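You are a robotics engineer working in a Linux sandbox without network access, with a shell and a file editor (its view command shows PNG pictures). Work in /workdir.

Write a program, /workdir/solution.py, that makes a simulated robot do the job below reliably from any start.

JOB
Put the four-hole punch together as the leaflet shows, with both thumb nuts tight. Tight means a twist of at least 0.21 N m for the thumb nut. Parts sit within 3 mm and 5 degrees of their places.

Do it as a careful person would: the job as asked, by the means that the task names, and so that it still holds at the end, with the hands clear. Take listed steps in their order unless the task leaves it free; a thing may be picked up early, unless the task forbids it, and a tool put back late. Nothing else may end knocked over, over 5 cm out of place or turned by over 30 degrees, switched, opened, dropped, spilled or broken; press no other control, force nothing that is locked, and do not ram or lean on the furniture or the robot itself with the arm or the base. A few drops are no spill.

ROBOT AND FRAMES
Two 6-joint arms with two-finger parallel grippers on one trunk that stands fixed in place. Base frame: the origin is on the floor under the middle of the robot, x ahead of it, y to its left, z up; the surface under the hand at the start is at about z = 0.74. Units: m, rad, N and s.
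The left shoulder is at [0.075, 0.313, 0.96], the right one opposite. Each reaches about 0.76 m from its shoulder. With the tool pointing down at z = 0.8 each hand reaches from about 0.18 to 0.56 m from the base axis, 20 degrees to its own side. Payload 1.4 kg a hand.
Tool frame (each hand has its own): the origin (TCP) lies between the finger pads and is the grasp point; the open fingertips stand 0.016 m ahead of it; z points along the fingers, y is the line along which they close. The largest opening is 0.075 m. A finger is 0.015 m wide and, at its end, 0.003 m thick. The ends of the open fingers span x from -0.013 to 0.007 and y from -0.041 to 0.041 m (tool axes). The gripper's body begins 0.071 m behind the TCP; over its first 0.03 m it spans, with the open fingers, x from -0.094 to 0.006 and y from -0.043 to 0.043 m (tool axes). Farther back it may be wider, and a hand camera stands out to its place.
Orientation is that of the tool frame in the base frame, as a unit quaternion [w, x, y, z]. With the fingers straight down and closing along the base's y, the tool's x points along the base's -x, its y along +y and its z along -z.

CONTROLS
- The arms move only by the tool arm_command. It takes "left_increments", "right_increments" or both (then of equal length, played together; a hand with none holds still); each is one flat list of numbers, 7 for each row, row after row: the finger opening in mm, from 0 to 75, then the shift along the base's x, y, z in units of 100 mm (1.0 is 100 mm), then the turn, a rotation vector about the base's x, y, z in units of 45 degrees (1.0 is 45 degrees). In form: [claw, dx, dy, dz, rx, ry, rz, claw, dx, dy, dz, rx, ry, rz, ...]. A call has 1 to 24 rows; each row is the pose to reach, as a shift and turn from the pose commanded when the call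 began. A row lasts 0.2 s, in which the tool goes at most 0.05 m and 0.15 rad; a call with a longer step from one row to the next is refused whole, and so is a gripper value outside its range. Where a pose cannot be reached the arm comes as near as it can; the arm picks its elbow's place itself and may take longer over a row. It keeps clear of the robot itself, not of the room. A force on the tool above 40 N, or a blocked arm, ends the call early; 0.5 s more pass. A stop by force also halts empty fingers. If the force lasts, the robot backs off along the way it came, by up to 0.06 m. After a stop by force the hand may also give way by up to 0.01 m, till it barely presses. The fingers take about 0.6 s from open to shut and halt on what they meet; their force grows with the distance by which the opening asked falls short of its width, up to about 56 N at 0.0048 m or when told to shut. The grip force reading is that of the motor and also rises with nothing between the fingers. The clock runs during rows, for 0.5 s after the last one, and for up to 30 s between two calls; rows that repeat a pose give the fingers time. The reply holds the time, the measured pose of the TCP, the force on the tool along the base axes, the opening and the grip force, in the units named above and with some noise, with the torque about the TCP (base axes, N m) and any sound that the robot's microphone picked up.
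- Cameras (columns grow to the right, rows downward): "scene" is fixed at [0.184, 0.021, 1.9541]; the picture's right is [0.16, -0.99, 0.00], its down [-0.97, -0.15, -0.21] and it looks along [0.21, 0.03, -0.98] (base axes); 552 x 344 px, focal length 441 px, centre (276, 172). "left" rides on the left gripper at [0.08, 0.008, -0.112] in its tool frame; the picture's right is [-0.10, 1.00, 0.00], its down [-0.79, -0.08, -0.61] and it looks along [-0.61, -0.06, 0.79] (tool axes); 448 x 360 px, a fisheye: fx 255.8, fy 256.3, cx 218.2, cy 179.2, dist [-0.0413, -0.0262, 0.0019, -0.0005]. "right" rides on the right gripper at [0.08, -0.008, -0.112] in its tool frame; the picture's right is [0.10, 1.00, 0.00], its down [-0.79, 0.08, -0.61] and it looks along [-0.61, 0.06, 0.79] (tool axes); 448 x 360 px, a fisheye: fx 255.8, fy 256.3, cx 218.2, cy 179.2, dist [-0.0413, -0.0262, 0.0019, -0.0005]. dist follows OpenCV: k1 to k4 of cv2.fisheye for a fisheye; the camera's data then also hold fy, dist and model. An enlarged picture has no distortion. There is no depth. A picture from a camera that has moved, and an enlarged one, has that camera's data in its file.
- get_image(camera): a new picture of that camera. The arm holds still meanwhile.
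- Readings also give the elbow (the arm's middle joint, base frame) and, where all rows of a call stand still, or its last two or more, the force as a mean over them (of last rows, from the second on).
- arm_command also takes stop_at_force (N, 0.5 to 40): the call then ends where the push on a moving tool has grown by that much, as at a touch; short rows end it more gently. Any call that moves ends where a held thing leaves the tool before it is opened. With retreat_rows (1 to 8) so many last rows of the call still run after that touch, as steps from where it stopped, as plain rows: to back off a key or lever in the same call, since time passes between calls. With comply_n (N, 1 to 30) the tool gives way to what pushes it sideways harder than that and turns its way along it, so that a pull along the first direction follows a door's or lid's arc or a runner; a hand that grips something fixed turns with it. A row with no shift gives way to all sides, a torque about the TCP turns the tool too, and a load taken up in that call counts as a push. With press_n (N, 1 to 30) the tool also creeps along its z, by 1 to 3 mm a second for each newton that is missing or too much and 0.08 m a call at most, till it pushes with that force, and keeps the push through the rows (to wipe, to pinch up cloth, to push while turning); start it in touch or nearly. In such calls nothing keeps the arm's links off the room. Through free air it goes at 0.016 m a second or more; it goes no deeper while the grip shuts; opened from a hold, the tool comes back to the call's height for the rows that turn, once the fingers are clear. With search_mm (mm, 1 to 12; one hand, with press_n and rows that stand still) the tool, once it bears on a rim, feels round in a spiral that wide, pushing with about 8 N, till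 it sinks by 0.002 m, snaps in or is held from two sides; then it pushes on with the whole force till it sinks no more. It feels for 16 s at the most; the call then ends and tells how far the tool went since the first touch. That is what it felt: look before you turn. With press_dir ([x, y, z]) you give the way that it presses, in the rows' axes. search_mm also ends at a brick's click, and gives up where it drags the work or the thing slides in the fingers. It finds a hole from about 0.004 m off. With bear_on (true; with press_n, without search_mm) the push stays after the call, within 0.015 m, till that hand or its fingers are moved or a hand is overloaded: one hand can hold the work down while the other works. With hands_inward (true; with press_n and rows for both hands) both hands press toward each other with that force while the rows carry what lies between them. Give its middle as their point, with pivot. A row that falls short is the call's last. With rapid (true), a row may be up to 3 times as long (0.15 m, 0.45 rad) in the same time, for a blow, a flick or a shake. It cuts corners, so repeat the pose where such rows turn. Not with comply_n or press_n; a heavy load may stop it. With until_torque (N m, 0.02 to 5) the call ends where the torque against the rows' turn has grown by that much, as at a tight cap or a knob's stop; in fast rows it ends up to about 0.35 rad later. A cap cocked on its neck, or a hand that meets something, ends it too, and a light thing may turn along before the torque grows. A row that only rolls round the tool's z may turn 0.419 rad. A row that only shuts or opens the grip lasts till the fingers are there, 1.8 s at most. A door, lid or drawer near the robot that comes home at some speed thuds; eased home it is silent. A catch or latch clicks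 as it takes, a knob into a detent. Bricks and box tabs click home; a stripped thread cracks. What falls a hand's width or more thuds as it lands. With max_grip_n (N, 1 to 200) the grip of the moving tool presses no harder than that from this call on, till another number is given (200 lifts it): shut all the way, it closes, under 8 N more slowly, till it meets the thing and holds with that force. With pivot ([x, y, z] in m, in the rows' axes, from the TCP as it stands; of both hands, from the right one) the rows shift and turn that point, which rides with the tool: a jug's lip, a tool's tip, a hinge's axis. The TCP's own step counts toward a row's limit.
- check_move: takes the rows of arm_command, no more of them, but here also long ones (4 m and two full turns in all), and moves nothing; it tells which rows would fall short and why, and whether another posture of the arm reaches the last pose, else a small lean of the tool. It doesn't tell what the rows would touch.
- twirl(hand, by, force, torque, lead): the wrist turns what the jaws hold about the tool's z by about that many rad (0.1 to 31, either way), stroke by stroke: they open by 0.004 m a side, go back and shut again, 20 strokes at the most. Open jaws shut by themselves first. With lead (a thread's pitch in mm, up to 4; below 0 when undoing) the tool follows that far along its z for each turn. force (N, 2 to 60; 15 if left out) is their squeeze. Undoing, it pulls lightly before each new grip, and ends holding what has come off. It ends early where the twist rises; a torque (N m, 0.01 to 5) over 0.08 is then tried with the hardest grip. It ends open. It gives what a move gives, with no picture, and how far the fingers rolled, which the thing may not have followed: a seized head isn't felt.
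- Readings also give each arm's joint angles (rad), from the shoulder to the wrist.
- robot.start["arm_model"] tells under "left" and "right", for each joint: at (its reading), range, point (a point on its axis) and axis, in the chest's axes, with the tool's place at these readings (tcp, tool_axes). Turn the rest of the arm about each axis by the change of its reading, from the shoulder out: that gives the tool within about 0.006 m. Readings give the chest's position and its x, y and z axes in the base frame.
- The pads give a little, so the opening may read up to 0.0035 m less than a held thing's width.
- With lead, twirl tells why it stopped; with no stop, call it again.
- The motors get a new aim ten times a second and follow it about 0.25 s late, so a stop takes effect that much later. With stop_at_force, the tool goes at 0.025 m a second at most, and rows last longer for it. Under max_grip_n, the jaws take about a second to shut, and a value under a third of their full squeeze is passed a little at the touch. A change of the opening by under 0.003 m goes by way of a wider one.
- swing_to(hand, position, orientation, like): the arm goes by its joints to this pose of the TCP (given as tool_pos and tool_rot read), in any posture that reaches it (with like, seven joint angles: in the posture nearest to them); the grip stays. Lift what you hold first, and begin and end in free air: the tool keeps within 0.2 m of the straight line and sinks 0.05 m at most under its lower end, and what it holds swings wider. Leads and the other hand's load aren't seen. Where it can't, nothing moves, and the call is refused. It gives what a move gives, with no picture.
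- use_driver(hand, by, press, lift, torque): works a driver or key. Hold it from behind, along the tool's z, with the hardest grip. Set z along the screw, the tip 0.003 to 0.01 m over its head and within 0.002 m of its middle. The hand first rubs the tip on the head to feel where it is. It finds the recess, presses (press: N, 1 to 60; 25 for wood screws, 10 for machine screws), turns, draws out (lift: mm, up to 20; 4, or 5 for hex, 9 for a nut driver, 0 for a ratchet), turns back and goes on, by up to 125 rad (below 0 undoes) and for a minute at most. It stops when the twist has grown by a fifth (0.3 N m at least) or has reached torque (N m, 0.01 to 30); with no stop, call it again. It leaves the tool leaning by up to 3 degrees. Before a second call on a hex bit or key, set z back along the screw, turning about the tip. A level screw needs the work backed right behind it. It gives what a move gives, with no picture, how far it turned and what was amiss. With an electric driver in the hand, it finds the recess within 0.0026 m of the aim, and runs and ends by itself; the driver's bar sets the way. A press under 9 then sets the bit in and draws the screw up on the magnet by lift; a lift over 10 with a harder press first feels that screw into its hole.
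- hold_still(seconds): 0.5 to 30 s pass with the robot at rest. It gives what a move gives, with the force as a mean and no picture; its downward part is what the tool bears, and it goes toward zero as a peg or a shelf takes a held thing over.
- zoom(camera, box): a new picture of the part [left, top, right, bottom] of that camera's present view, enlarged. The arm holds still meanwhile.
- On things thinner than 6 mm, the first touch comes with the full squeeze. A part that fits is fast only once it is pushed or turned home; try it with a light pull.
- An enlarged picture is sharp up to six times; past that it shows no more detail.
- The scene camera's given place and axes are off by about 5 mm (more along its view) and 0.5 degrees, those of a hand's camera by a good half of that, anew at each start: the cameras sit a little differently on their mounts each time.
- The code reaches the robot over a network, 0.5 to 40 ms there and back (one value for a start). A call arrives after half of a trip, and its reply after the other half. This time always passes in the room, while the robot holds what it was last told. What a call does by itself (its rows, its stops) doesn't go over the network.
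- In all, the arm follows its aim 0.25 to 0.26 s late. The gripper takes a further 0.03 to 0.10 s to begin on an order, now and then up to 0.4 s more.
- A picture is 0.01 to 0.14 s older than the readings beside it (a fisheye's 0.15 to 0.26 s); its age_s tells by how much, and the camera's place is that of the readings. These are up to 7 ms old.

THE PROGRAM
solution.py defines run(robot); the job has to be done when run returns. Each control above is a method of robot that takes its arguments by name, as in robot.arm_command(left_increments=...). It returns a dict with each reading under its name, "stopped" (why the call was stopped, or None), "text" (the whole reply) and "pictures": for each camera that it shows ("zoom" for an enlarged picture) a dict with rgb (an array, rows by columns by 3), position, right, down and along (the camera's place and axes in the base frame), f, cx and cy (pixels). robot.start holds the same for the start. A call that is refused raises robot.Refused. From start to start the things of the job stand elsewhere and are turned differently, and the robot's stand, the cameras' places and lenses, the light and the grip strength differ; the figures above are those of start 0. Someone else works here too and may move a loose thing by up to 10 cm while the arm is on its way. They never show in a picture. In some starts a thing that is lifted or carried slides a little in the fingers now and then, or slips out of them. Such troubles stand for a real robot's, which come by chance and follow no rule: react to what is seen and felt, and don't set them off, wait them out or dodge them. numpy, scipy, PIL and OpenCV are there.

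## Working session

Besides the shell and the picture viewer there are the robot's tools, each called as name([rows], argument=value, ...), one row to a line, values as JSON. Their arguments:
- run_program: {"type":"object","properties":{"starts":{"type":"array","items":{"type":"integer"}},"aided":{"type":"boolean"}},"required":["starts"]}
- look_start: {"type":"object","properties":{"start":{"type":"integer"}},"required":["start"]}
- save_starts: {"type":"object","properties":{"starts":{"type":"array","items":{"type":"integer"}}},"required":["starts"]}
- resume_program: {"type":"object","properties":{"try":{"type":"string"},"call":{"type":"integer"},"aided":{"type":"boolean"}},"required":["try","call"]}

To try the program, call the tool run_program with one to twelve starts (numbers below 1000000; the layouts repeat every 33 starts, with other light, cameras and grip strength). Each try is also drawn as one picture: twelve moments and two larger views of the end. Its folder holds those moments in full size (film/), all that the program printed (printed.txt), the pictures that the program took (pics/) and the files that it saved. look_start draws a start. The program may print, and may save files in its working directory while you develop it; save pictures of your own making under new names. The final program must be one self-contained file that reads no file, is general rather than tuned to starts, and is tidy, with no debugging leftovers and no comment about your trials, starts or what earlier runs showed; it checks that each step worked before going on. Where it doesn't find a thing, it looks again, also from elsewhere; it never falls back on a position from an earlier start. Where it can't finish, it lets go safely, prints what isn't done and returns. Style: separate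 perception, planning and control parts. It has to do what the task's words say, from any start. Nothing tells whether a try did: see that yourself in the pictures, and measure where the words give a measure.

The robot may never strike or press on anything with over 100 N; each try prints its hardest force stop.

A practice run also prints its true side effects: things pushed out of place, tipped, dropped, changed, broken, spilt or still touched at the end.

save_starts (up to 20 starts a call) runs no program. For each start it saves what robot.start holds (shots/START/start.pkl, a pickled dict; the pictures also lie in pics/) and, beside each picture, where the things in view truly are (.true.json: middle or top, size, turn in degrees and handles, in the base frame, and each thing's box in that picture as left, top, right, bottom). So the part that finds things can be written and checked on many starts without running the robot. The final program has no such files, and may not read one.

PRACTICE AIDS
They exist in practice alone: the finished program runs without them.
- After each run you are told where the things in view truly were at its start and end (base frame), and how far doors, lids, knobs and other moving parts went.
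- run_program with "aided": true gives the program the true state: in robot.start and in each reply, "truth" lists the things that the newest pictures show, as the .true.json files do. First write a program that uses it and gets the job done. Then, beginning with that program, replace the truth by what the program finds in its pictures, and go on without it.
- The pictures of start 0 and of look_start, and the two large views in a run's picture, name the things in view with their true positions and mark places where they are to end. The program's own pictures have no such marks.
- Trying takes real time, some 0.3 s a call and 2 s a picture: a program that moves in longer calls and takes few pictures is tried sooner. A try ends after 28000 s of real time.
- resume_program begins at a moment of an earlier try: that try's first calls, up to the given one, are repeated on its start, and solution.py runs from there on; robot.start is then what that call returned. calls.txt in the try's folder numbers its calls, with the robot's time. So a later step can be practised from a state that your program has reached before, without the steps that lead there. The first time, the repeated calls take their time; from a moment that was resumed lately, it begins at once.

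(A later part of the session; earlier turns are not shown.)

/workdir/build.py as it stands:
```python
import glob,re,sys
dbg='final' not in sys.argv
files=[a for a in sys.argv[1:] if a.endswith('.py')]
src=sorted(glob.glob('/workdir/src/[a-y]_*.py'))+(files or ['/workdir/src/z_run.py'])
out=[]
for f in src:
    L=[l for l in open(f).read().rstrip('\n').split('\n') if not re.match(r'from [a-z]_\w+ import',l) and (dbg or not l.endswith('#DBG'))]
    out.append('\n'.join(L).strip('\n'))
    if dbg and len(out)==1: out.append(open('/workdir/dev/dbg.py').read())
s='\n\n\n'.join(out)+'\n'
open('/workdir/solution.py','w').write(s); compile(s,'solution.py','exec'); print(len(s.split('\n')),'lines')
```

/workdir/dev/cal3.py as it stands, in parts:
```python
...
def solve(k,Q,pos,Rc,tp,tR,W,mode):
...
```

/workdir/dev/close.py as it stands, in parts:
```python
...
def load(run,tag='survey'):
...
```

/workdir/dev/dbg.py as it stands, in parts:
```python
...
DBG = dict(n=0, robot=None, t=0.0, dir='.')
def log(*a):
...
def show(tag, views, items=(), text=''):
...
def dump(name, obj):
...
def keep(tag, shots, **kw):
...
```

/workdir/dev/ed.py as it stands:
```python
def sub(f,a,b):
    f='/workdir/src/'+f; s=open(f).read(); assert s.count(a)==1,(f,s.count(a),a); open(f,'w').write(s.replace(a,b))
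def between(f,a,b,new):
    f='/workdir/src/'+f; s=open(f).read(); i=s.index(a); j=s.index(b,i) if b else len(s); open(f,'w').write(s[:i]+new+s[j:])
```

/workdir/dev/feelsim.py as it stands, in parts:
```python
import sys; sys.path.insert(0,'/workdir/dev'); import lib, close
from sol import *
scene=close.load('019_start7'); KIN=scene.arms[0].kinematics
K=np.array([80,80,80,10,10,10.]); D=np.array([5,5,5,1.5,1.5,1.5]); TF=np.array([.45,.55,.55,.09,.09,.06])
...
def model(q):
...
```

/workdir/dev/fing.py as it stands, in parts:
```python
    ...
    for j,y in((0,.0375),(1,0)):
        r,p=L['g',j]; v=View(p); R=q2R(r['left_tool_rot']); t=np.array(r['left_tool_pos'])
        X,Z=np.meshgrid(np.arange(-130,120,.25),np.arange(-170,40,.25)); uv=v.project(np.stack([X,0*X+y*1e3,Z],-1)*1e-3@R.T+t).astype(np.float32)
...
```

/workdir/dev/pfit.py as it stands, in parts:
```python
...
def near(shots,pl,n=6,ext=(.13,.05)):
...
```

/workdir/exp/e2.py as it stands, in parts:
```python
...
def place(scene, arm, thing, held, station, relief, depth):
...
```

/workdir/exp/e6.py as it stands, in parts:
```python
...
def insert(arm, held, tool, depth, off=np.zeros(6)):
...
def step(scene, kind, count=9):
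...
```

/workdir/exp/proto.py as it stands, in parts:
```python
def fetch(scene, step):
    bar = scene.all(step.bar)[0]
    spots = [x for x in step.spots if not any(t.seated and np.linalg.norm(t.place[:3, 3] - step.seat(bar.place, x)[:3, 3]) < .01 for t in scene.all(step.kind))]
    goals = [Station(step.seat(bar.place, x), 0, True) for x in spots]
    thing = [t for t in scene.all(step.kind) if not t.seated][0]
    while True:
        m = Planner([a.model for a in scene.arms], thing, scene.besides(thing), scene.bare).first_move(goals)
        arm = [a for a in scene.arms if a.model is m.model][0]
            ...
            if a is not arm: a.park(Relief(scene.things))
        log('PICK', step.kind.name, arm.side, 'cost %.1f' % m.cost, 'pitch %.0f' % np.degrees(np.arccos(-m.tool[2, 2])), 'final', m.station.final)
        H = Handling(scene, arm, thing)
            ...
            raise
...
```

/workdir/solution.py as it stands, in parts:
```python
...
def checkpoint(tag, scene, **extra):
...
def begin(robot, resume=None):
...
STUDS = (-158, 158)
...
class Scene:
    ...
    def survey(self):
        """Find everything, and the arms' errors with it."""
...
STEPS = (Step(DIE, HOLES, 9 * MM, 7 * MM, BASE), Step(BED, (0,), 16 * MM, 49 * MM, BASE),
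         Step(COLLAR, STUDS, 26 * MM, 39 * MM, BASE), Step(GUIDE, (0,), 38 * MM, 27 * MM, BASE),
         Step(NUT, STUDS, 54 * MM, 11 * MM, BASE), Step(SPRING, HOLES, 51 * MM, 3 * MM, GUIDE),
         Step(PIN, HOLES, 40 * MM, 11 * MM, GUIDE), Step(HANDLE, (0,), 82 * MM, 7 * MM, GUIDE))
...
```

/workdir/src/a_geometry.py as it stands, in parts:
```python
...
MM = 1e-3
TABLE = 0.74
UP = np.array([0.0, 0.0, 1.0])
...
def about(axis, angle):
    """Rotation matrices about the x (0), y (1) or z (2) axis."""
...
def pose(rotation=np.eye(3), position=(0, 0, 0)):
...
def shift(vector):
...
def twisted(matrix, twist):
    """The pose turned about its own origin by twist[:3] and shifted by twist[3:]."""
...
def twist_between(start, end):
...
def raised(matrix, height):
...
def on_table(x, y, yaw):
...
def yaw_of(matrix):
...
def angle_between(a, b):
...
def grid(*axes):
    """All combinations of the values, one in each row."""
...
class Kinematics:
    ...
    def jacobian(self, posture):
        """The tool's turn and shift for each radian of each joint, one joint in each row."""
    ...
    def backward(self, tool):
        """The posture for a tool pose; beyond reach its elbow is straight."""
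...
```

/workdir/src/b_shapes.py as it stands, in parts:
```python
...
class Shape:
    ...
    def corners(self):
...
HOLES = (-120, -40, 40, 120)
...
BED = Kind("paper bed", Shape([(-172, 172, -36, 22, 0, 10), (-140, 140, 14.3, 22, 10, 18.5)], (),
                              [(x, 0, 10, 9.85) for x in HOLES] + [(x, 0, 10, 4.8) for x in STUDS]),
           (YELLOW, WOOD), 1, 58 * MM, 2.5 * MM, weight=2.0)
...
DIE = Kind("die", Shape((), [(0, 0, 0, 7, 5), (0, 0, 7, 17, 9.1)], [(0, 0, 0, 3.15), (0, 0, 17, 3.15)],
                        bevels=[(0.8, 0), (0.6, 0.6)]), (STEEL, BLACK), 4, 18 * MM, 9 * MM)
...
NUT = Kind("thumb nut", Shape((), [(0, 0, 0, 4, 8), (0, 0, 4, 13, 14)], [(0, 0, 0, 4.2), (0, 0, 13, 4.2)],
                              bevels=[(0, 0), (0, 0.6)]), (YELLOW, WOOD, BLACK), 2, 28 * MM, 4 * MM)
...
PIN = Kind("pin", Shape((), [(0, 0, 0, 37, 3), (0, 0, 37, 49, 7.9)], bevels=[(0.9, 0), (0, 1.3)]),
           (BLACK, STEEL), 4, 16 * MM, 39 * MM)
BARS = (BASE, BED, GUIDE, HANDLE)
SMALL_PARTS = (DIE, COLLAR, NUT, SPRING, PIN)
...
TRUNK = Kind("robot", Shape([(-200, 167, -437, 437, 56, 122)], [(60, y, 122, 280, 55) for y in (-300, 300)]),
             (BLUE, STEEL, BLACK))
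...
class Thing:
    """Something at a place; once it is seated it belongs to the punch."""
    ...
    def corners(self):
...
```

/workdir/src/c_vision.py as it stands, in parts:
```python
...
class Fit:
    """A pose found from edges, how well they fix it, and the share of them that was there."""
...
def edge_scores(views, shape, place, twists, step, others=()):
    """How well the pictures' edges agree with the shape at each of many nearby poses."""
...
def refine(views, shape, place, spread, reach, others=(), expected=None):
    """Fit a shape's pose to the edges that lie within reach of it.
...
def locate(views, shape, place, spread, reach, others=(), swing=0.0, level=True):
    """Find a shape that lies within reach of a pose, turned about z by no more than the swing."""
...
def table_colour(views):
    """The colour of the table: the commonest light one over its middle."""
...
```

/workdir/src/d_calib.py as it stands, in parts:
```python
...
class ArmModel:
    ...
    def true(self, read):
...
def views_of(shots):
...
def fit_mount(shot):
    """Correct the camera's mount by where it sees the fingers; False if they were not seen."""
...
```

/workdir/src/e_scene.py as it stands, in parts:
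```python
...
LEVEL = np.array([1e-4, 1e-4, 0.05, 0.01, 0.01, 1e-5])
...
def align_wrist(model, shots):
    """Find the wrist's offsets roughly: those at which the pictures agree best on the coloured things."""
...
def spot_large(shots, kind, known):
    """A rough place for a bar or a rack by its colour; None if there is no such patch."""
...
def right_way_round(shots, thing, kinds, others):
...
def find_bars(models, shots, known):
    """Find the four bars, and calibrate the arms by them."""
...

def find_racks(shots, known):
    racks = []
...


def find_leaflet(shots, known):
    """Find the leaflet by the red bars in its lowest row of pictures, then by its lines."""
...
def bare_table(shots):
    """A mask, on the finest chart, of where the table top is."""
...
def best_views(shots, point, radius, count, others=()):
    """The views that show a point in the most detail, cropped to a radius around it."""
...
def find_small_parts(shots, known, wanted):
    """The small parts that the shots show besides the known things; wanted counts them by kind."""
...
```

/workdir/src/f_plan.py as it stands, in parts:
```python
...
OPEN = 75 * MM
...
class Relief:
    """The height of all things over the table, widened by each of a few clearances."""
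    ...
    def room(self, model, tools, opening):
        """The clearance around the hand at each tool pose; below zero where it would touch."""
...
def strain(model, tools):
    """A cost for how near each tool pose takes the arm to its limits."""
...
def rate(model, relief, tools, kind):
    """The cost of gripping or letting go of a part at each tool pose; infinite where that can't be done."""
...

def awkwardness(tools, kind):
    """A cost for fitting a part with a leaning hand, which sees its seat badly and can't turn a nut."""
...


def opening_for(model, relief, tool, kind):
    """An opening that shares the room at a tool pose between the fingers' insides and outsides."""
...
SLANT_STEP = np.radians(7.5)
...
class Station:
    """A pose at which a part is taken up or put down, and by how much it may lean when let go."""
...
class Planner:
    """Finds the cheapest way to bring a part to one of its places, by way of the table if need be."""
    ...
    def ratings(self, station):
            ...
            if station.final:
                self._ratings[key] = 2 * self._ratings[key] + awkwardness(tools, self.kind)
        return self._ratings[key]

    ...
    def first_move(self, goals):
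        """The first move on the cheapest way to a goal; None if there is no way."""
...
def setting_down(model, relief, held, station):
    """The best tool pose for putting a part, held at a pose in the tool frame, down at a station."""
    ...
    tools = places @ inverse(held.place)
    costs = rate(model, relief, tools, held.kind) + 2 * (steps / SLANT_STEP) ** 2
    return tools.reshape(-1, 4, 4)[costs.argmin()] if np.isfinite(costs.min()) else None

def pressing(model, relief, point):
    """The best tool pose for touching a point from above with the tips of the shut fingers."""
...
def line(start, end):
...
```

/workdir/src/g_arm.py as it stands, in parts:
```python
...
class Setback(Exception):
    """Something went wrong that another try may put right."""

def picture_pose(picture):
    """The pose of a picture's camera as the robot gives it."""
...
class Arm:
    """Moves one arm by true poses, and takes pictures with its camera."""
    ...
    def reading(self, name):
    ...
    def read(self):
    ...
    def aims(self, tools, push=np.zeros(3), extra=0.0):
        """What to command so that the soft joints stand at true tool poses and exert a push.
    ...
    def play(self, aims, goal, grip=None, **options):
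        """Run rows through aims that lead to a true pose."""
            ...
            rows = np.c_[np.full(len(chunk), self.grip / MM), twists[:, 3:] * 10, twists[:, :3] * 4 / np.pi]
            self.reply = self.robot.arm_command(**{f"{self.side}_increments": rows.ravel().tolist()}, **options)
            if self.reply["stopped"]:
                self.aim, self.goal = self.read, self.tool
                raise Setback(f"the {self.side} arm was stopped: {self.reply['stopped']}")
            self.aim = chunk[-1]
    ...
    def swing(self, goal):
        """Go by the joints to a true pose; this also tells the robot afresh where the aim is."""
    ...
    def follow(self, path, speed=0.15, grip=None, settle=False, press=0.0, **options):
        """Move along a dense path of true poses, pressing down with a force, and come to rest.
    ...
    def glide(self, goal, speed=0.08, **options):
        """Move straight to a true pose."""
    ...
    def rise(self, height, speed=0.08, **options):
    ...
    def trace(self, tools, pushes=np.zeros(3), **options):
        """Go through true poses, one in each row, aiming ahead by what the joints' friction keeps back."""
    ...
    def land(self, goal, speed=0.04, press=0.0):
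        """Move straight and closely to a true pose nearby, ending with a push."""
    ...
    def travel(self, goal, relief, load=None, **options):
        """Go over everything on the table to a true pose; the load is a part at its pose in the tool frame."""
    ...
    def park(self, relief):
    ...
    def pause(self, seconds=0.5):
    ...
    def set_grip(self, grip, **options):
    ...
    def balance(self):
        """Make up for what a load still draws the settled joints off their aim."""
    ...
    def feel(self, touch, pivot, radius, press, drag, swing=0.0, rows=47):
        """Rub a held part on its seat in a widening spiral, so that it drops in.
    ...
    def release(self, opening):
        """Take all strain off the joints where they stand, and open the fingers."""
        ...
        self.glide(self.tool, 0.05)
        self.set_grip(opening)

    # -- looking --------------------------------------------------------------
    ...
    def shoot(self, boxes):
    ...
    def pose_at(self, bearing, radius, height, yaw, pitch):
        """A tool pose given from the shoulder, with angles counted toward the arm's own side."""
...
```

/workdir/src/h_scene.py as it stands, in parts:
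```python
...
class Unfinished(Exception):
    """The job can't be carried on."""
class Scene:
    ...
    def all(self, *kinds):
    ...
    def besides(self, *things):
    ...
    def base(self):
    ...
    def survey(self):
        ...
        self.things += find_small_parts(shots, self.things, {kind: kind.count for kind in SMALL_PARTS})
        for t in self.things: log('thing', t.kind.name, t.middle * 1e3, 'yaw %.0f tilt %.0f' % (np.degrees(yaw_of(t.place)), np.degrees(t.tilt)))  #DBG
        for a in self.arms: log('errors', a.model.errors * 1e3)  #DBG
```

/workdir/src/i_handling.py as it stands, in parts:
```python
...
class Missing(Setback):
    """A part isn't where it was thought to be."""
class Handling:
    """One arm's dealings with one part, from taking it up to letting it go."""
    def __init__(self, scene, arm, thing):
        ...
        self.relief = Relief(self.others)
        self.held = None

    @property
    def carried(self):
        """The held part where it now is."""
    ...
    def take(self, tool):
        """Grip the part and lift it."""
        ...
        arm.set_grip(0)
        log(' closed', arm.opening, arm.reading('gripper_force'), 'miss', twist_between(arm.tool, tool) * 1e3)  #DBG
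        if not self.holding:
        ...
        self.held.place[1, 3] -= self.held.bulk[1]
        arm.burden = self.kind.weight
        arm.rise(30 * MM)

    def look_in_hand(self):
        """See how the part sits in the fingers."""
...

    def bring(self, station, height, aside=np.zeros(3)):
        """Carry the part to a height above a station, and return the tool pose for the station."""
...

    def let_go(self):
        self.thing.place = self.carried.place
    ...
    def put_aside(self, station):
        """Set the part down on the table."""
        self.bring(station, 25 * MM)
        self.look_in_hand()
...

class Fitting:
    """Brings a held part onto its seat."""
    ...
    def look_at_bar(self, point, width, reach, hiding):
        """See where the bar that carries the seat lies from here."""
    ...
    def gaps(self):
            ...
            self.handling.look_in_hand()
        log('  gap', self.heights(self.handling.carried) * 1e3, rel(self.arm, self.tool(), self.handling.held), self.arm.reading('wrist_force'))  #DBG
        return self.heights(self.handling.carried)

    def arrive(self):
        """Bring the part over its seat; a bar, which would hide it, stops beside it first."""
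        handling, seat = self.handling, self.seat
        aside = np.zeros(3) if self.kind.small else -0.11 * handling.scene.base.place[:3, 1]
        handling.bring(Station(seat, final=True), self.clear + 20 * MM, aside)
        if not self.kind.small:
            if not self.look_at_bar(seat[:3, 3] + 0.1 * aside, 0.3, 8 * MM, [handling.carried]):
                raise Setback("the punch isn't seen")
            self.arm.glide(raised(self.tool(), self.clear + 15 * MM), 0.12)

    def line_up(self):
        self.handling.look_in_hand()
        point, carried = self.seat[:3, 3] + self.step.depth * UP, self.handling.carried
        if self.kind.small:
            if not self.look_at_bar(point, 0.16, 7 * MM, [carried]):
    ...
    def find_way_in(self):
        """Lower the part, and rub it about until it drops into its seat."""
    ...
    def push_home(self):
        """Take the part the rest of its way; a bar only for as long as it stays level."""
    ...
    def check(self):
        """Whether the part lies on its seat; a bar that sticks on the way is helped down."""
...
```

View /workdir/runs/028_start7/film.png

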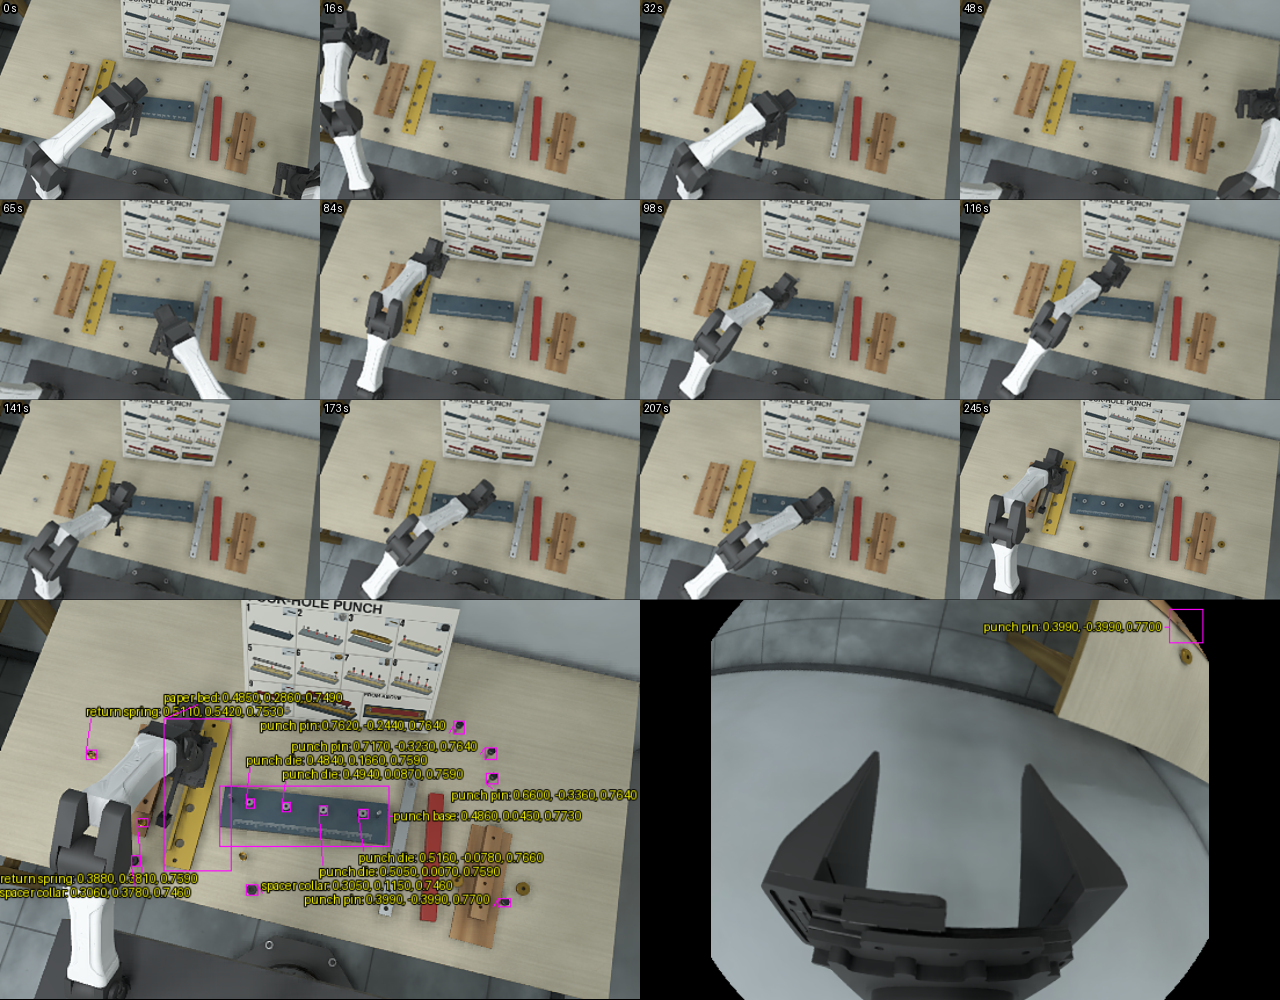

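```bash
cd /workdir && python3 - <<'E'
import sys; sys.path.insert(0,'/workdir/dev')
from ed import *
sub('g_arm.py','''def picture_pose(picture):''','''class Stopped(Setback):
    """The robot ended a move early."""


def picture_pose(picture):''')
sub('g_arm.py','raise Setback(f"the {self.side} arm','raise Stopped(f"the {self.side} arm')
sub('f_plan.py','''                self._ratings[key] = 2 * self._ratings[key] + awkwardness(tools, self.kind)
''','''                self._ratings[key] = 2 * self._ratings[key] + awkwardness(tools, self._ratings[key], self.kind)
''')
between('f_plan.py','def awkwardness','def opening_for','''def awkwardness(tools, ratings, kind):
    """A cost for fitting a part with a leaning hand, and for having little room to turn a nut."""
    lean = angle_between(tools[..., :3, 2], -UP)
    if kind is not NUT:
        return (lean / 0.3) ** 2
    share = np.isfinite(ratings).mean(1, keepdims=True)
    return np.where(lean < 0.3, (lean / 0.1) ** 2 + 40 * (0.55 - share).clip(0), np.inf)


''')
sub('f_plan.py','def pressing(','''def spun(tool, point, angles):
    """A pose turned about the upright through a point."""
    return shift(point) @ pose(about(2, angles)) @ shift(-point) @ tool


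def widest_stroke(model, relief, tool, point, opening):
    """The first and last angle of the longest clockwise turn that the hand can make about a point."""
    angles = np.radians(np.arange(360, -360, -5))
    tools = spun(tool, point, angles)
    runs, count = ndimage.label((strain(model, tools) < 4) & (relief.room(model, tools, opening) >= 0))
    if not count:
        return 0.0, 0.0
    return angles[runs == 1 + np.bincount(runs)[1:].argmax()][[0, -1]]


def pressing(''')
between('i_handling.py','    def bring(self','    def let_go','''    def tool_for(self, station):
        tool = setting_down(self.arm.model, self.relief, self.held, station)
        if tool is None:
            raise Setback(f"the {self.kind.name} can't be put down as it is held")
        return tool

    def bring(self, tool):
        """Carry the part to a tool pose."""
        self.arm.travel(tool, self.relief, self.held, settle=not self.kind.small)
        if not self.kind.small:
            self.arm.balance()

''')
between('i_handling.py','        self.bring(station, 25 * MM)','class Fitting','''        self.bring(raised(self.tool_for(station), 25 * MM))
        self.look_in_hand()
        tool = self.tool_for(station)
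        self.arm.glide(raised(tool, 8 * MM), settle=self.kind is PIN)
        self.arm.land(raised(tool, -2 * MM), 0.025, 1.0)
        self.let_go()
        self.thing.place = raised(self.thing.place, Thing(self.kind, station.place).corners[:, 2].min()
                                  - self.thing.corners[:, 2].min())


''')
between('i_handling.py','    def arrive(self','    def line_up','''    def arrive(self):
        """Bring the part over its seat; a bar, which would hide it, stops beside it first."""
        handling, seat = self.handling, self.seat
        hover = raised(handling.tool_for(Station(seat)), self.clear + 20 * MM)
        if self.kind.small:
            handling.bring(hover)
            return
        aside = -0.11 * np.sign(seat[0, 1]) * seat[:3, 1]
        handling.bring(shift(aside) @ hover)
        if not self.look_at_bar(seat[:3, 3] + 0.1 * aside, 0.3, 8 * MM, [handling.carried]):
            raise Setback("the punch isn't seen")
        self.arm.glide(raised(self.tool(), self.clear + 15 * MM), 0.12)

''')
open('src/i_handling.py','a').write('''
    def fit(self):
        self.arrive()
        self.find_way_in()
        self.push_home()
        self.handling.let_go()
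''')
open('src/h_scene.py','a').write('''
    def look_round(self, arm):
        """Survey an arm's half of the table again."""
        relief, shots = Relief(self.things), []
        for other in self.arms:
            if other is not arm:
                other.park(relief)
        arm.travel(arm.pose_at(*self.VIEWPOINTS[0]), relief, grip=OPEN)
        for viewpoint in self.VIEWPOINTS:
            arm.swing(arm.pose_at(*viewpoint))
            arm.pause()
            shots.append(arm.shoot(self.TILES))
        return shots

    def missing(self):
        """How many of each kind of part are not accounted for."""
        counts = {kind: kind.count - len(self.all(kind)) for kind in BARS + SMALL_PARTS}
        return {kind: count for kind, count in counts.items() if count}

    def search(self, kind, near):
        """Look for missing parts until one of a kind turns up, first with the arm nearest to a point."""
        shots, before = [], len(self.all(kind))
        for arm in sorted(self.arms, key=lambda arm: -arm.outward * near[1]):
            shots += self.look_round(arm)
            keep('search', shots, things=[(t.kind.name, t.place, t.seated) for t in self.things]); DBG['n'] += 1  #DBG
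            for bar in BARS:
                if bar in self.missing():
                    self.things += filter(None, [find_bar(shots, bar, self.things)])
            self.things += find_small_parts(shots, self.things, self.missing())
            if len(self.all(kind)) > before:
                log('found', kind.name, self.all(kind)[-1].middle * 1e3, 'tilt %.0f' % np.degrees(self.all(kind)[-1].tilt))  #DBG
                return True
        return False
''')
sub('e_scene.py','def find_racks(','''def find_bar(shots, kind, known):
    """Find one bar with arms that are already calibrated; None if it isn't seen."""
    bar = spot_large(shots, kind, known)
    if bar:
        views = best_views(shots, bar.middle, 0.22, 6)
        bar.place = locate(views, bar.shape, bar.place, LEVEL, 12 * MM, known, 0.04).place
        bar = bar if kind.reversible else right_way_round(shots, bar, [kind], known)
    return bar


def find_racks(''')
E
cat > src/j_nuts.py <<'E'
from i_handling import *  #DBG


class Screwing(Fitting):
    """Starts a thumb nut on its stud, runs it down stroke by stroke, and tightens it."""

    LEAD = 1.25 * MM
    WIDE = NUT.width + 16 * MM
    LIGHT_GRIP, FULL_GRIP = 15, 200

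    def stroke(self, tool):
        """The poses that a tool pose takes on the widest stroke about the stud, a quarter radian apart."""
        point = self.seat[:3, 3]
        first, last = widest_stroke(self.arm.model, self.handling.relief, tool, point, self.WIDE)
        angles = np.linspace(first, last, 2 + int((first - last) / 0.25))
        return raised(spun(tool, point, angles), (angles - first) / (2 * np.pi) * self.LEAD)

    def arrive(self):
        tool = self.stroke(self.handling.tool_for(Station(self.seat)))[0]
        self.handling.bring(raised(tool, self.clear + 20 * MM))

    def note(self, text):  #DBG
        a = self.arm; lag = a.kinematics.backward(a.aim) - a.kinematics.backward(a.read)  #DBG
        w = np.linalg.solve(a.kinematics.jacobian(a.kinematics.backward(a.read)), lag * a.STIFFNESS)  #DBG
        log('  nut', text, 'open %.1f' % (a.opening * 1e3), 'grip', a.reading('gripper_force'), 'moment', a.reading('moment'), 'force', a.reading('wrist_force'), 'lag', lag * 1e3, 'Mz %.2f' % w[2], 'tcp', (a.tool[:3, 3] - self.seat[:3, 3]) * 1e3, 'yaw %.1f' % np.degrees(yaw_of(a.tool)))  #DBG

    def look_at_nut(self):
        """How far the nut is above its seat; None if it isn't on the stud."""
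        shot = self.look_at_bar(self.seat[:3, 3] + 10 * MM * UP, 0.12, 2.5 * MM, [])
        if not shot:
            return None
        views, others = shot.views(), self.punch + [self.bar]
        twists = grid(*[[0]] * 5, np.arange(-1, 14) * MM)
        scores = edge_scores(views, NUT.shape, self.seat, twists, MM, others)
        fit = refine(views, NUT.shape, twisted(self.seat, twists[scores.argmax()]),
                     [0.03] * 3 + [0.0004, 0.0004, 0.005], 1.5 * MM, others)
        show('nut', views, [Thing(NUT, fit.place)], '%.2f' % fit.share)  #DBG
        log('  nut seen %.2f' % fit.share, twist_between(self.seat, fit.place) * 1e3)  #DBG
        return fit.place[2, 3] - self.seat[2, 3] if fit.share > 0.5 else None

    def start_thread(self):
        """Set the nut on the stud and turn it until a light pull no longer lifts it."""
        arm, depth = self.arm, self.step.depth
        for attempt in range(3):
            self.line_up()
            tools = raised(self.stroke(self.tool()), depth - 3 * MM)
            arm.follow(raised(tools[:1], 9 * MM), settle=True)
            self.note('settled')  #DBG
            arm.land(tools[0], 0.02, 1.5)
            self.note('landed')  #DBG
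            if attempt:
                arm.feel(raised(tools[0], 3 * MM), self.seat[:3, 3], 3 * MM, 3.0, 1.2, rows=23)
                self.note('felt')  #DBG
            arm.trace(np.concatenate([line(a, b)[[4, 9]] for a, b in zip(tools, tools[1:])]), -2.0 * UP)
            self.note('turned %d' % len(tools))  #DBG
            before = arm.tool
            arm.land(raised(before, 6 * MM), 0.02)
            self.note('pulled')  #DBG
            if arm.tool[2, 3] - before[2, 3] < 3 * MM:
                arm.land(before)
                return
            arm.rise(20 * MM)
            arm.follow(raised(tools[::-1], 23 * MM))
        raise Setback("the thumb nut doesn't take on its thread")

    def turn_back(self, tools):
        """Let the nut go, and grip it lightly at the start of a stroke."""
        arm = self.arm
        arm.release(self.WIDE)
        now = np.linalg.norm(twist_between(arm.goal, tools), axis=1).argmin()
        arm.play(arm.aims(np.concatenate([tools[now::-1], tools[:1]])), tools[0], rapid=True)
        arm.pause()  #DBG
        self.look_at_nut()  #DBG
        arm.set_grip(0, max_grip_n=self.LIGHT_GRIP)

    def run_down(self, tools):
        """Turn through a stroke; False if the twist rose on the way."""
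        try:
            self.arm.play(self.arm.aims(tools[1:]), tools[-1], rapid=True, until_torque=0.2)
        except Stopped:
            self.note('stopped')  #DBG
            return False
        self.note('stroke')  #DBG
        return True

    def fit(self):
        arm = self.arm
        self.arrive()
        self.start_thread()
        tools = self.stroke(raised(self.tool(), 2 * MM))
        stops = 0
        for count in range(int(75 / (0.24 * len(tools)))):
            self.turn_back(tools)
            stops += not self.run_down(tools)
            if stops >= 2: break
        self.turn_back(tools); arm.set_grip(0, max_grip_n=self.FULL_GRIP); self.note('gripped')
        start = arm.goal
        for k in range(1, DBG['twist'] + 1):
            t = spun(start, self.seat[:3, 3], -0.025 * k); arm.play([arm.aims(t)] * 2, t); self.note('slow %d' % k)
        self.handling.let_go()
        self.look_at_nut()
E
cat > src/y_job.py <<'E'
from j_nuts import *  #DBG


# =============================================================================
# The job: the leaflet's steps
# =============================================================================

class Job:
    """Works through the steps, and tries again after a setback."""

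    SETBACKS = 5

    def __init__(self, scene):
        self.scene = scene
        self.handling = None

    def choose(self, step, goals):
        """The loose part that is the easiest to bring to a goal, and its first move."""
        scene, choices = self.scene, []
        for thing in scene.all(step.kind):
            if not thing.seated:
                planner = Planner([arm.model for arm in scene.arms], thing, scene.besides(thing), scene.bare)
                choices += [(move, thing) for move in [planner.first_move(goals)] if move]
        if not choices:
            raise Missing(f"no {step.kind.name} can be reached")
        return min(choices, key=lambda choice: choice[0].cost)

    def move_one(self, step, spots):
        """Bring one part nearer to a free seat; return its spot once the part sits there."""
        scene, self.handling = self.scene, None
        goals = [Station(step.seat(scene.all(step.bar)[0].place, spot), final=True) for spot in spots]
        move, thing = self.choose(step, goals)
        arm = scene.clear_for(move.model)
        log('PICK', step.kind.name, arm.side, thing.middle * 1e3, 'tilt %.0f' % np.degrees(thing.tilt), 'cost %.1f' % move.cost, 'pitch %.0f' % np.degrees(np.arccos(-move.tool[2, 2])), 'final', move.station.final)  #DBG
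        self.handling = Handling(scene, arm, thing)
        self.handling.take(move.tool)
        if not move.station.final:
            return self.handling.put_aside(move.station)
        spot = spots[[goal is move.station for goal in goals].index(True)]
        fitting = (Screwing if step.kind is NUT else Fitting)(self.handling, step, spot)
        fitting.fit()
        fitting.check()
        thing.place, thing.seated = move.station.place, True
        return spot

    def recover(self, step, setback):
        """Empty the hand after a setback, and look for the part if it has gone."""
        handling = self.handling
        if handling is None:
            if not self.scene.search(step.kind, self.scene.base.middle):
                raise Unfinished(setback)
            return
        handling.give_up()
        if isinstance(setback, Missing):
            self.scene.things.remove(handling.thing)
            self.scene.search(step.kind, handling.thing.middle)

    def carry_out(self, step):
        spots, setbacks = list(step.spots), 0
        while spots:
            try:
                spot = self.move_one(step, spots)
                if spot is not None:
                    spots.remove(spot)
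                    setbacks = 0
            except Setback as setback:
                log('SETBACK', setback)  #DBG
                setbacks += 1
                self.recover(step, setback)
                if setbacks > self.SETBACKS:
                    raise Unfinished(setback) from setback
E
python3 - <<'E'
import sys; sys.path.insert(0,'/workdir/dev')
from ed import *
sub('h_scene.py','''    def look_round(self, arm):
        """Survey an arm's half of the table again."""
        relief, shots = Relief(self.things), []
        for other in self.arms:
            if other is not arm:
                other.park(relief)
        arm.travel(arm.pose_at(*self.VIEWPOINTS[0]), relief, grip=OPEN)
''','''    def clear_for(self, model):
        """Take the other arm out of the way of the one with this model, and return the latter."""
        arm, other = self.arms if self.arms[0].model is model else self.arms[::-1]
        other.park(Relief(self.things))
        return arm

    def look_round(self, arm):
        """Survey an arm's half of the table again."""
        shots = []
        self.clear_for(arm.model)
        arm.travel(arm.pose_at(*self.VIEWPOINTS[0]), Relief(self.things), grip=OPEN)
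''')
sub('i_handling.py','''        self.held = None

    @property
    def carried''','''        self.held = self.origin = None

    @property
    def carried''')
sub('i_handling.py','''        arm.burden = self.kind.weight
''','''        self.origin = Station(self.thing.place, SLANT_STEP)
        arm.burden = self.kind.weight
''')
sub('i_handling.py','''class Fitting:''','''    def give_up(self):
        """Put the part back if it is still held, and lift the empty hand."""
        arm = self.arm
        if self.held and self.holding:
            arm.rise(50 * MM, 0.04)
            self.put_aside(self.origin)
            return
        if self.held:
            log(' lost at', self.carried.middle * 1e3, 'from', self.thing.middle * 1e3, 'opening', arm.opening)  #DBG
        arm.release(max(arm.grip, self.kind.width + 8 * MM))
        arm.rise(max(0, TABLE + 0.12 - arm.goal[2, 3]))


class Fitting:''')
s=open('src/i_handling.py').read().replace("                                  - self.thing.corners[:, 2].min())\n\n\n    def give_up","                                  - self.thing.corners[:, 2].min())\n\n    def give_up"); open('src/i_handling.py','w').write(s)
E
cat >> dev/dbg.py <<'E'
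def which_start(robot):
    T = robot.start.get('truth') or []; P = np.array([t['centre'] for t in T]); best = (9, -1)
    for s in range(20):
        import json; Q = json.load(open('/workdir/dev/starts.json'))[str(s)]
        d = np.median(np.linalg.norm(P[:, None] - np.array(Q), axis=2).min(1)); best = min(best, (d, s))
    return best[1]
def peak():
    import resource; return resource.getrusage(resource.RUSAGE_SELF).ru_maxrss // 1024
E
ls shots/0 shots/0/pics; python3 - <<'E'
import json,glob
out={}
for s in range(20):
    f=glob.glob('/workdir/shots/%d/**/*scene*.true.json'%s,recursive=True)[0]; T=json.load(open(f)); T=T if isinstance(T,list) else T.get('things',T)
    out[s]=[t['centre'] for t in T]
json.dump(out,open('/workdir/dev/starts.json','w')); print(T[0], len(T))
E
```

```text
shots/0:
pics
start.pkl

shots/0/pics:
000_left.json
000_left.png
000_left.true.json
000_right.json
000_right.png
000_right.true.json
000_scene.json
000_scene.png
000_scene.true.json
{'name': 'punch base', 'centre': [0.47, 0.044, 0.773], 'size': [0.36, 0.09, 0.066], 'yaw': -91.0, 'tilt': 0, 'foot_top_z': [0.74, 0.806], 'box': [250, 141, 302, 222]} 16
```

```bash
cd /workdir && python3 - <<'E'
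import sys; sys.path.insert(0,'/workdir/dev')
from ed import *
sub('g_arm.py','''        self.set_grip(opening)
''','''        self.set_grip(opening, max_grip_n=self.FULL_GRIP)
''')
sub('g_arm.py','''    SLACK =''','''    FULL_GRIP = 200
    SLACK =''')
sub('j_nuts.py','LIGHT_GRIP, FULL_GRIP = 15, 200','LIGHT_GRIP = 15')
sub('j_nuts.py','max_grip_n=self.FULL_GRIP','max_grip_n=arm.FULL_GRIP')
E
cat dev/surv.py | head -40; cat dev/small.py; ls -d runs/018* runs/017* runs/016*; ls runs/018_start2/dbg | head
```

```text
import sys,pickle,time; sys.path.insert(0,'/workdir/dev'); import lib; from sol import *
class FakeRobot:
    def __init__(s,start): s.start=start
def load(s,run='018'):
    D=pickle.load(open(f'/workdir/runs/{run}_start{s}/dbg/survey.pkl','rb')); r=FakeRobot(D['start'])
    arms={k:Arm(r,k) for k in('left','right')}; shots={k:[] for k in arms}; fing={k:[] for k in arms}; T=list(D['start']['truth'])
    def mk(side,op,pics):
        a=arms[side]; return Shot(a.model,a.kinematics.backward(picture_pose(pics[-1])@inverse(a.given_mount)),op,pics)
    for side,read,op,pics,tr in D['shots']:
        shots[side].append(mk(side,op,pics))
        for t in tr: T+=t or []
    for side,read,op,pics in D['fingers']: fing[side].append(mk(side,op,pics))
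    U=[]
    for t in T:
        if not any(u['name']==t['name'] and np.linalg.norm(np.subtract(u['centre'],t['centre']))<.004 for u in U): U.append(t)
    return arms,shots,fing,U
NAMES={'punch base':BASE,'paper bed':BED,'press bar':HANDLE,'guide bar':GUIDE,'punch die':DIE,'return spring':SPRING,'punch pin':PIN,'spacer collar':COLLAR,'thumb nut':NUT}
def big(s,run='018'):
    t0=time.time(); arms,shots,fing,T=load(s,run); log('==== start',s)
    for k,a in arms.items():
        a.model.table=table_colour(views_of(shots[k]))
        any(fit_mount(f) for f in fing[k])
        align_wrist(a.model,shots[k])
    S=shots['left']+shots['right']; models=[a.model for a in arms.values()]
    trunk=Thing(TRUNK,on_table(0,0,0)); things=[]
    for kind in(BASE,BED,HANDLE,GUIDE):
        t=spot_large(S,kind,things+[trunk])
        if t: things.append(t)
        else: print('missing',kind.name)
    sg=sight(S,things,.018,.04); off=calibrate(models,sg)
    print(s,'r1',len(sg),np.percentile(off,[50,80,100]),'%.1fs'%(time.time()-t0),end=' ')
    for i,t in enumerate(things):
        if t.kind in(BASE,BED): things[i]=best_reading(S,[t,Thing(t.kind,end_for_end(t))],[o for o in things if o is not t])
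    sg=sight(S,things,.005); off=calibrate(models,sg)
    print('r2',len(sg),np.percentile(off,[50,80,100]),'%.1fs'%(time.time()-t0))
    for _ in range(2):
        r=spot_large(S,DIE_RACK,things+[trunk])
        if r:
            sg=sight(S,[r],.008,.04); print('rack',len(sg),end=' ')
            r.place=refine(best_views(S,r.middle,.15,6),Shape([PLATE]),r.place,[1e-4,1e-4,.05,.01,.01,1e-5],6*MM,things).place
from mos import *
from collections import Counter
def small(s):
    t0=time.time(); arms,S,T,things,fing=cal(s); log('==== start',s); trunk=Thing(TRUNK,on_table(0,0,0))
    lf=find_leaflet(S,things+[trunk]); known=things+[trunk]+([lf] if lf else [])
    t1=time.time(); parts=find_small_parts(S,known,{k:k.count for k in SMALL_PARTS})
    print(s,'leaflet',lf is not None,'%.1f %.1fs'%(t1-t0,time.time()-t1),dict(Counter(p.kind.name for p in parts)))
    b=[x for x in T if x['name']=='punch base'][0]; d=things[0].middle-b['centre']; d[2]=0
    for t in T:
        k=NAMES.get(t['name'])
        if k and k.small:
            c=[p for p in parts if p.kind is k]; p=min(c,key=lambda p:np.linalg.norm(p.middle-d-t['centre'])) if c else None
            e=(p.middle-d-t['centre'])*1e3 if p else np.full(3,99.)
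            if np.abs(e).max()>4 or t.get('tilt',0)>5 or p.tilt>.1: print('    ',k.name,np.multiply(t['centre'],1e3),'tilt',t.get('tilt'),'err',e,'%.0f'%np.degrees(p.tilt) if p else '')
    im,c,n=mosaic(S,cell=.001)
    for p in known+parts:
        for pc in p.pieces: cv2.polylines(im,[cv2.convexHull(np.round(c.pixels(pc)*8).astype(np.int32))],True,(255,0,255) if p in parts else (0,160,0),1,shift=3)
    im=np.ascontiguousarray(im[::-1,::-1])
    for p in parts:
        u=np.array(c.shape[::-1])-c.pixels(p.middle); cv2.putText(im,p.kind.name+(' %.0f'%np.degrees(p.tilt) if p.tilt>.1 else ''),(int(u[0])+12,int(u[1])),0,.45,(200,0,0),1)
    cv2.imwrite(f'/tmp/w/mos{s}.png',im[:,:,::-1])
    pickle.dump([(t.kind.name,t.place) for t in known+parts],open(f'/tmp/w/world{s}.pkl','wb'))
if __name__=='__main__':
    for s in map(int,sys.argv[1:]): small(s)
runs/016_start8
runs/017_start8
runs/018_start0
runs/018_start10
runs/018_start11
runs/018_start16
runs/018_start17
runs/018_start18
runs/018_start2
runs/018_start7
survey.pkl
```

```bash
cd /workdir && cat > /tmp/m.py <<'E'
import sys; sys.path.insert(0,'/workdir/dev')
from surv import *
print('imports',peak())
arms,shots,fing,T=load(7); print('loaded',peak(), shots['left'][0].pictures[0]['rgb'].shape, shots['left'][0].pictures[0]['rgb'].dtype)
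for k,a in arms.items():
    a.model.table=table_colour(views_of(shots[k])); any(fit_mount(f) for f in fing[k]); align_wrist(a.model,shots[k])
print('aligned',peak(),time.process_time())
S=shots['left']+shots['right']; th=[Thing(TRUNK,on_table(0,0,0))]
th+=find_bars([a.model for a in arms.values()],S,th); print('bars',peak(),time.process_time())
th+=find_racks(S,th); th+=filter(None,[find_leaflet(S,th)]); bare=bare_table(S); print('racks',peak(),time.process_time())
th+=find_small_parts(S,th,{k:k.count for k in SMALL_PARTS}); print('small',peak(),time.process_time())
for t in th:
    if t.kind in (DIE,PIN,BED,NUT):
        Planner([a.model for a in arms.values()],t,[o for o in th if o is not t],bare).first_move([Station(th[1].place@shift([x*MM,0,.03]),final=True) for x in HOLES])
print('plans',peak(),time.process_time())
E
OMP_NUM_THREADS=1 python3 /tmp/m.py
```

```text
imports 80
loaded 114 (448, 448, 3) uint8
aligned 157 3.626470687
bars 180 13.251933769
racks 200 17.228606169
small 200 26.853699587
plans 200 28.754129572
```

```bash
cd /workdir && cat > exp/e8.py <<'E'
def run(robot):
    robot, scene = begin(robot); s = which_start(robot); log('start', s)
    DBG['twist'] = {1: 4, 3: 8, 4: 12, 5: 16, 7: 6, 9: 24}.get(s, 0)
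    steps = [STEPS[1], STEPS[2], STEPS[3], replace(STEPS[4], spots=STUDS[s % 2:][:1])] if DBG['twist'] else [replace(STEPS[3], level=0.016, depth=0.049)] + list(STEPS[5:])
    scene.survey(); checkpoint('survey', scene); job = Job(scene)
    try:
        for step in steps: job.carry_out(step); checkpoint(step.kind.name.replace(' ', '_'), scene)
    except (Unfinished, Setback) as e: log('FAILED', e)
    log('peak', peak())
E
python3 build.py exp/e8.py; python3 -m pyflakes solution.py 2>/dev/null | head
```

```text
2536 lines
```

```bash
cd /workdir && cat > dev/fake.py <<'E'
import sys; sys.path.insert(0,'/workdir/dev'); import lib, close
import sol; from sol import *
def fake_scene(run='019_start7'):
    scene=close.load(run); spy=DBG['robot']; arms={a.side:a for a in scene.arms}
    pic=pickle.load(open('/workdir/runs/025_start7/dbg/held0002.pkl','rb'))['shots'][0][3][0]
    class Fake:
        Refused=Exception; width=0.02; t=0; stuck=False
        def __init__(s): s.aim={k:a.aim.copy() for k,a in arms.items()}; s.grip={k:.075 for k in arms}; s.start=spy.start
        def reply(s):
            r=dict(spy.start); r.update(stopped=None,text='',time=s.t)
            for k in arms:
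                r[k+'_tool_pos']=s.aim[k][:3,3]; r[k+'_tool_rot']=Rotation.from_matrix(s.aim[k][:3,:3]).as_quat(scalar_first=True); r[k+'_gripper_width']=s.grip[k] or s.width
            return r
        def arm_command(s,**kw):
            for k in arms:
                if k+'_increments' in kw:
                    R=np.reshape(kw[k+'_increments'],(-1,7)); assert 1<=len(R)<=24 and (R[:,0]>=0).all() and (R[:,0]<=75.0001).all()
                    P=twisted(s.aim[k],np.c_[R[:,4:]*np.pi/4,R[:,1:4]/10]); Q=np.concatenate([s.aim[k][None],P]); d=twist_between(Q[:-1],Q[1:]); f=3 if kw.get('rapid') else 1
                    assert np.linalg.norm(d[:,:3],axis=1).max()<.15*f and np.linalg.norm(d[:,3:],axis=1).max()<.05*f, d
                    s.aim[k]=P[-1]; s.grip[k]=R[-1,0]/1e3; s.t+=.5+.2*len(R)
            return s.reply()
        def swing_to(s,hand,position,orientation,like): s.aim[hand]=pose(Rotation.from_quat(orientation,scalar_first=True).as_matrix(),position); s.t+=2; return s.reply()
        def hold_still(s,seconds): s.t+=seconds; return s.reply()
        def zoom(s,camera,box):
            assert 0<=box[0]<box[2]<=448 and 0<=box[1]<box[3]<=360,box
            C=s.aim[camera]@arms[camera].given_mount; p=dict(pic); p.update(right=C[:3,0],down=C[:3,1],along=C[:3,2],position=C[:3,3],f=300); return dict(pictures=dict(zoom=p),time=s.t)
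    spy.r=Fake()
    real=sol.refine
    def refine(views,shape,place,*a,**k):
        f=real(views,shape,place,*a,**k); return Fit(place,f.information,0.9,0.3)
    sol.refine=refine
    sol.locate=lambda views,shape,place,spread,reach,others=(),swing=0,level=True: refine(views,shape,place,spread,reach,others)
    def near(views,thing,others): spy.r.width=thing.kind.width-.001; return thing.place
    sol.small_part_closely=sol.bar_closely=near
    return scene
if __name__=='__main__':
    scene=fake_scene(*sys.argv[1:]); DBG['twist']=2; job=Job(scene); open('/tmp/w/log.txt','w')
    land=Arm.land
    def fake_land(s,goal,speed=.04,press=0):
        if speed==.02 and not press: return
        land(s,goal,speed,press)
    Arm.land=fake_land
    for step in STEPS: job.carry_out(step); print(step.kind.name,DBG['t'],DBG['calls'],time.process_time())
E
OMP_NUM_THREADS=1 python3 dev/fake.py 2>&1 | tail -20; grep -E "PICK|SETB" /tmp/w/log.txt | cut -c1-150
```

```text
    ~~~~~~~~~~~^^
  File "/workdir/src/i_handling.py", line 313, in fit
    self.arrive()
    ~~~~~~~~~~~^^
  File "/workdir/src/i_handling.py", line 212, in arrive
    hover = raised(handling.tool_for(Station(seat)), self.clear + 20 * MM)
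                   ~~~~~~~~~~~~~~~~~^^^^^^^^^^^^^^^
  File "/workdir/src/i_handling.py", line 107, in tool_for
    raise Setback(f"the {self.kind.name} can't be put down as it is held")
sol.Setback: the die can't be put down as it is held

The above exception was the direct cause of the following exception:

Traceback (most recent call last):
  File "/workdir/dev/fake.py", line 43, in <module>
    for step in STEPS: job.carry_out(step); print(step.kind.name,DBG['t'],DBG['calls'],time.process_time())
                       ~~~~~~~~~~~~~^^^^^^
  File "/workdir/src/y_job.py", line 71, in carry_out
    raise Unfinished(setback) from setback
sol.Unfinished: the die can't be put down as it is held
    0    1  108 PICK die left [402.4 548.2 748.8] tilt 0 cost 0.9 pitch 0 final True
   13    1  116 SETBACK the die can't be put down as it is held
   27    2  124 PICK die left [399.4 545.3 748.8] tilt 1 cost 0.9 pitch 1 final True
   42    2  132 SETBACK the die can't be put down as it is held
   57    2  140 PICK die left [396.5 542.6 748.9] tilt 2 cost 0.9 pitch 2 final True
   72    3  148 SETBACK the die can't be put down as it is held
   86    3  156 PICK die left [393.7 539.9 749. ] tilt 2 cost 0.9 pitch 2 final True
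  101    3  164 SETBACK the die can't be put down as it is held
  116    4  172 PICK die left [390.9 537.3 749. ] tilt 3 cost 0.9 pitch 3 final True
  131    4  180 SETBACK the die can't be put down as it is held
  145    4  188 PICK die left [388.2 534.8 749.1] tilt 4 cost 0.9 pitch 4 final True
  160    4  196 SETBACK the die can't be put down as it is held
```

```bash
cd /workdir && python3 - <<'E'
import sys; sys.path.insert(0,'/workdir/dev')
from ed import *
sub('f_plan.py','costs = rate(model, relief, tools, held.kind) + 2 *','costs = rate(model, relief, raised(tools, 5 * MM), held.kind) + 2 *')
E
sed -i 's/^    land=Arm.land/    Arm.SLACK=Arm.SLACK*0; land=Arm.land/' dev/fake.py
OMP_NUM_THREADS=1 python3 dev/fake.py 2>&1 | tail -20; grep -E "PICK|SETB" /tmp/w/log.txt | cut -c1-150
```

```text
die 118.40000000000002 182 2.867520903
paper bed 210.30000000000007 223 3.95935215
collar 274.9 261 4.750983169
guide bar 344.40000000000015 299 5.714673333
thumb nut 862.5000000000008 622 11.182601105
spring 977.6000000000018 695 13.088275372
pin 1103.2000000000023 773 16.829961248
handle bar 1135.6000000000022 794 17.278236778
    0    1  108 PICK die left [402.4 548.2 748.8] tilt 0 cost 0.9 pitch 0 final True
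   31    2  127 PICK die left [594.2 218.3 748.5] tilt 0 cost 1.5 pitch 0 final True
   61    2  146 PICK die left [615.8  44.4 748.1] tilt 0 cost 4.2 pitch 30 final True
   88    3  164 PICK die left [653.1 462.2 746.8] tilt 0 cost 4.6 pitch 30 final True
  118    3  182 PICK paper bed left [485.1 282.6 749.2] tilt 0 cost 1.3 pitch 8 final True
  210    4  223 PICK collar left [305.3 374.7 746. ] tilt 0 cost 1.9 pitch 0 final True
  244    4  242 PICK collar right [304.6 110.9 748.7] tilt 0 cost 3.2 pitch 15 final True
  275    5  261 PICK guide bar right [ 489.  -174.4  748. ] tilt 0 cost 7.0 pitch 37 final True
  344    6  299 PICK thumb nut right [ 438.6 -449.9  746.5] tilt 0 cost 8.7 pitch 15 final True
  591    9  456 PICK thumb nut right [ 422.4 -311.9  748.3] tilt 21 cost 6.4 pitch 18 final False
  620    9  472 PICK thumb nut left [286.1 -36.2 746.6] tilt 1 cost 0.9 pitch 1 final True
  863   12  622 PICK spring left [388.2 375.7 757.9] tilt 0 cost 0.9 pitch 0 final True
  892   12  640 PICK spring left [368.9 146.3 753.1] tilt 0 cost 1.1 pitch 0 final True
  919   13  658 PICK spring left [504.3 342.9 753.3] tilt 0 cost 2.0 pitch 7 final True
  947   13  676 PICK spring left [512.3 537.6 753.4] tilt 0 cost 4.3 pitch 30 final True
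  984   14  697 PICK pin right [ 396.9 -403.3  768.8] tilt 0 cost 2.4 pitch 15 final True
 1013   15  716 PICK pin right [ 657.8 -341.3  764.3] tilt 0 cost 6.1 pitch 38 final True
 1042   16  735 PICK pin right [ 714.9 -328.9  763.8] tilt 0 cost 9.2 pitch 45 final True
 1073   17  754 PICK pin right [ 757.6 -248.7  764.2] tilt 0 cost 14.4 pitch 60 final True
 1103   17  773 PICK handle bar right [ 463.3 -248.3  750. ] tilt 0 cost 9.0 pitch 45 final True
```

```bash
cd /workdir && python3 build.py exp/e8.py
```

```text
2536 lines
```

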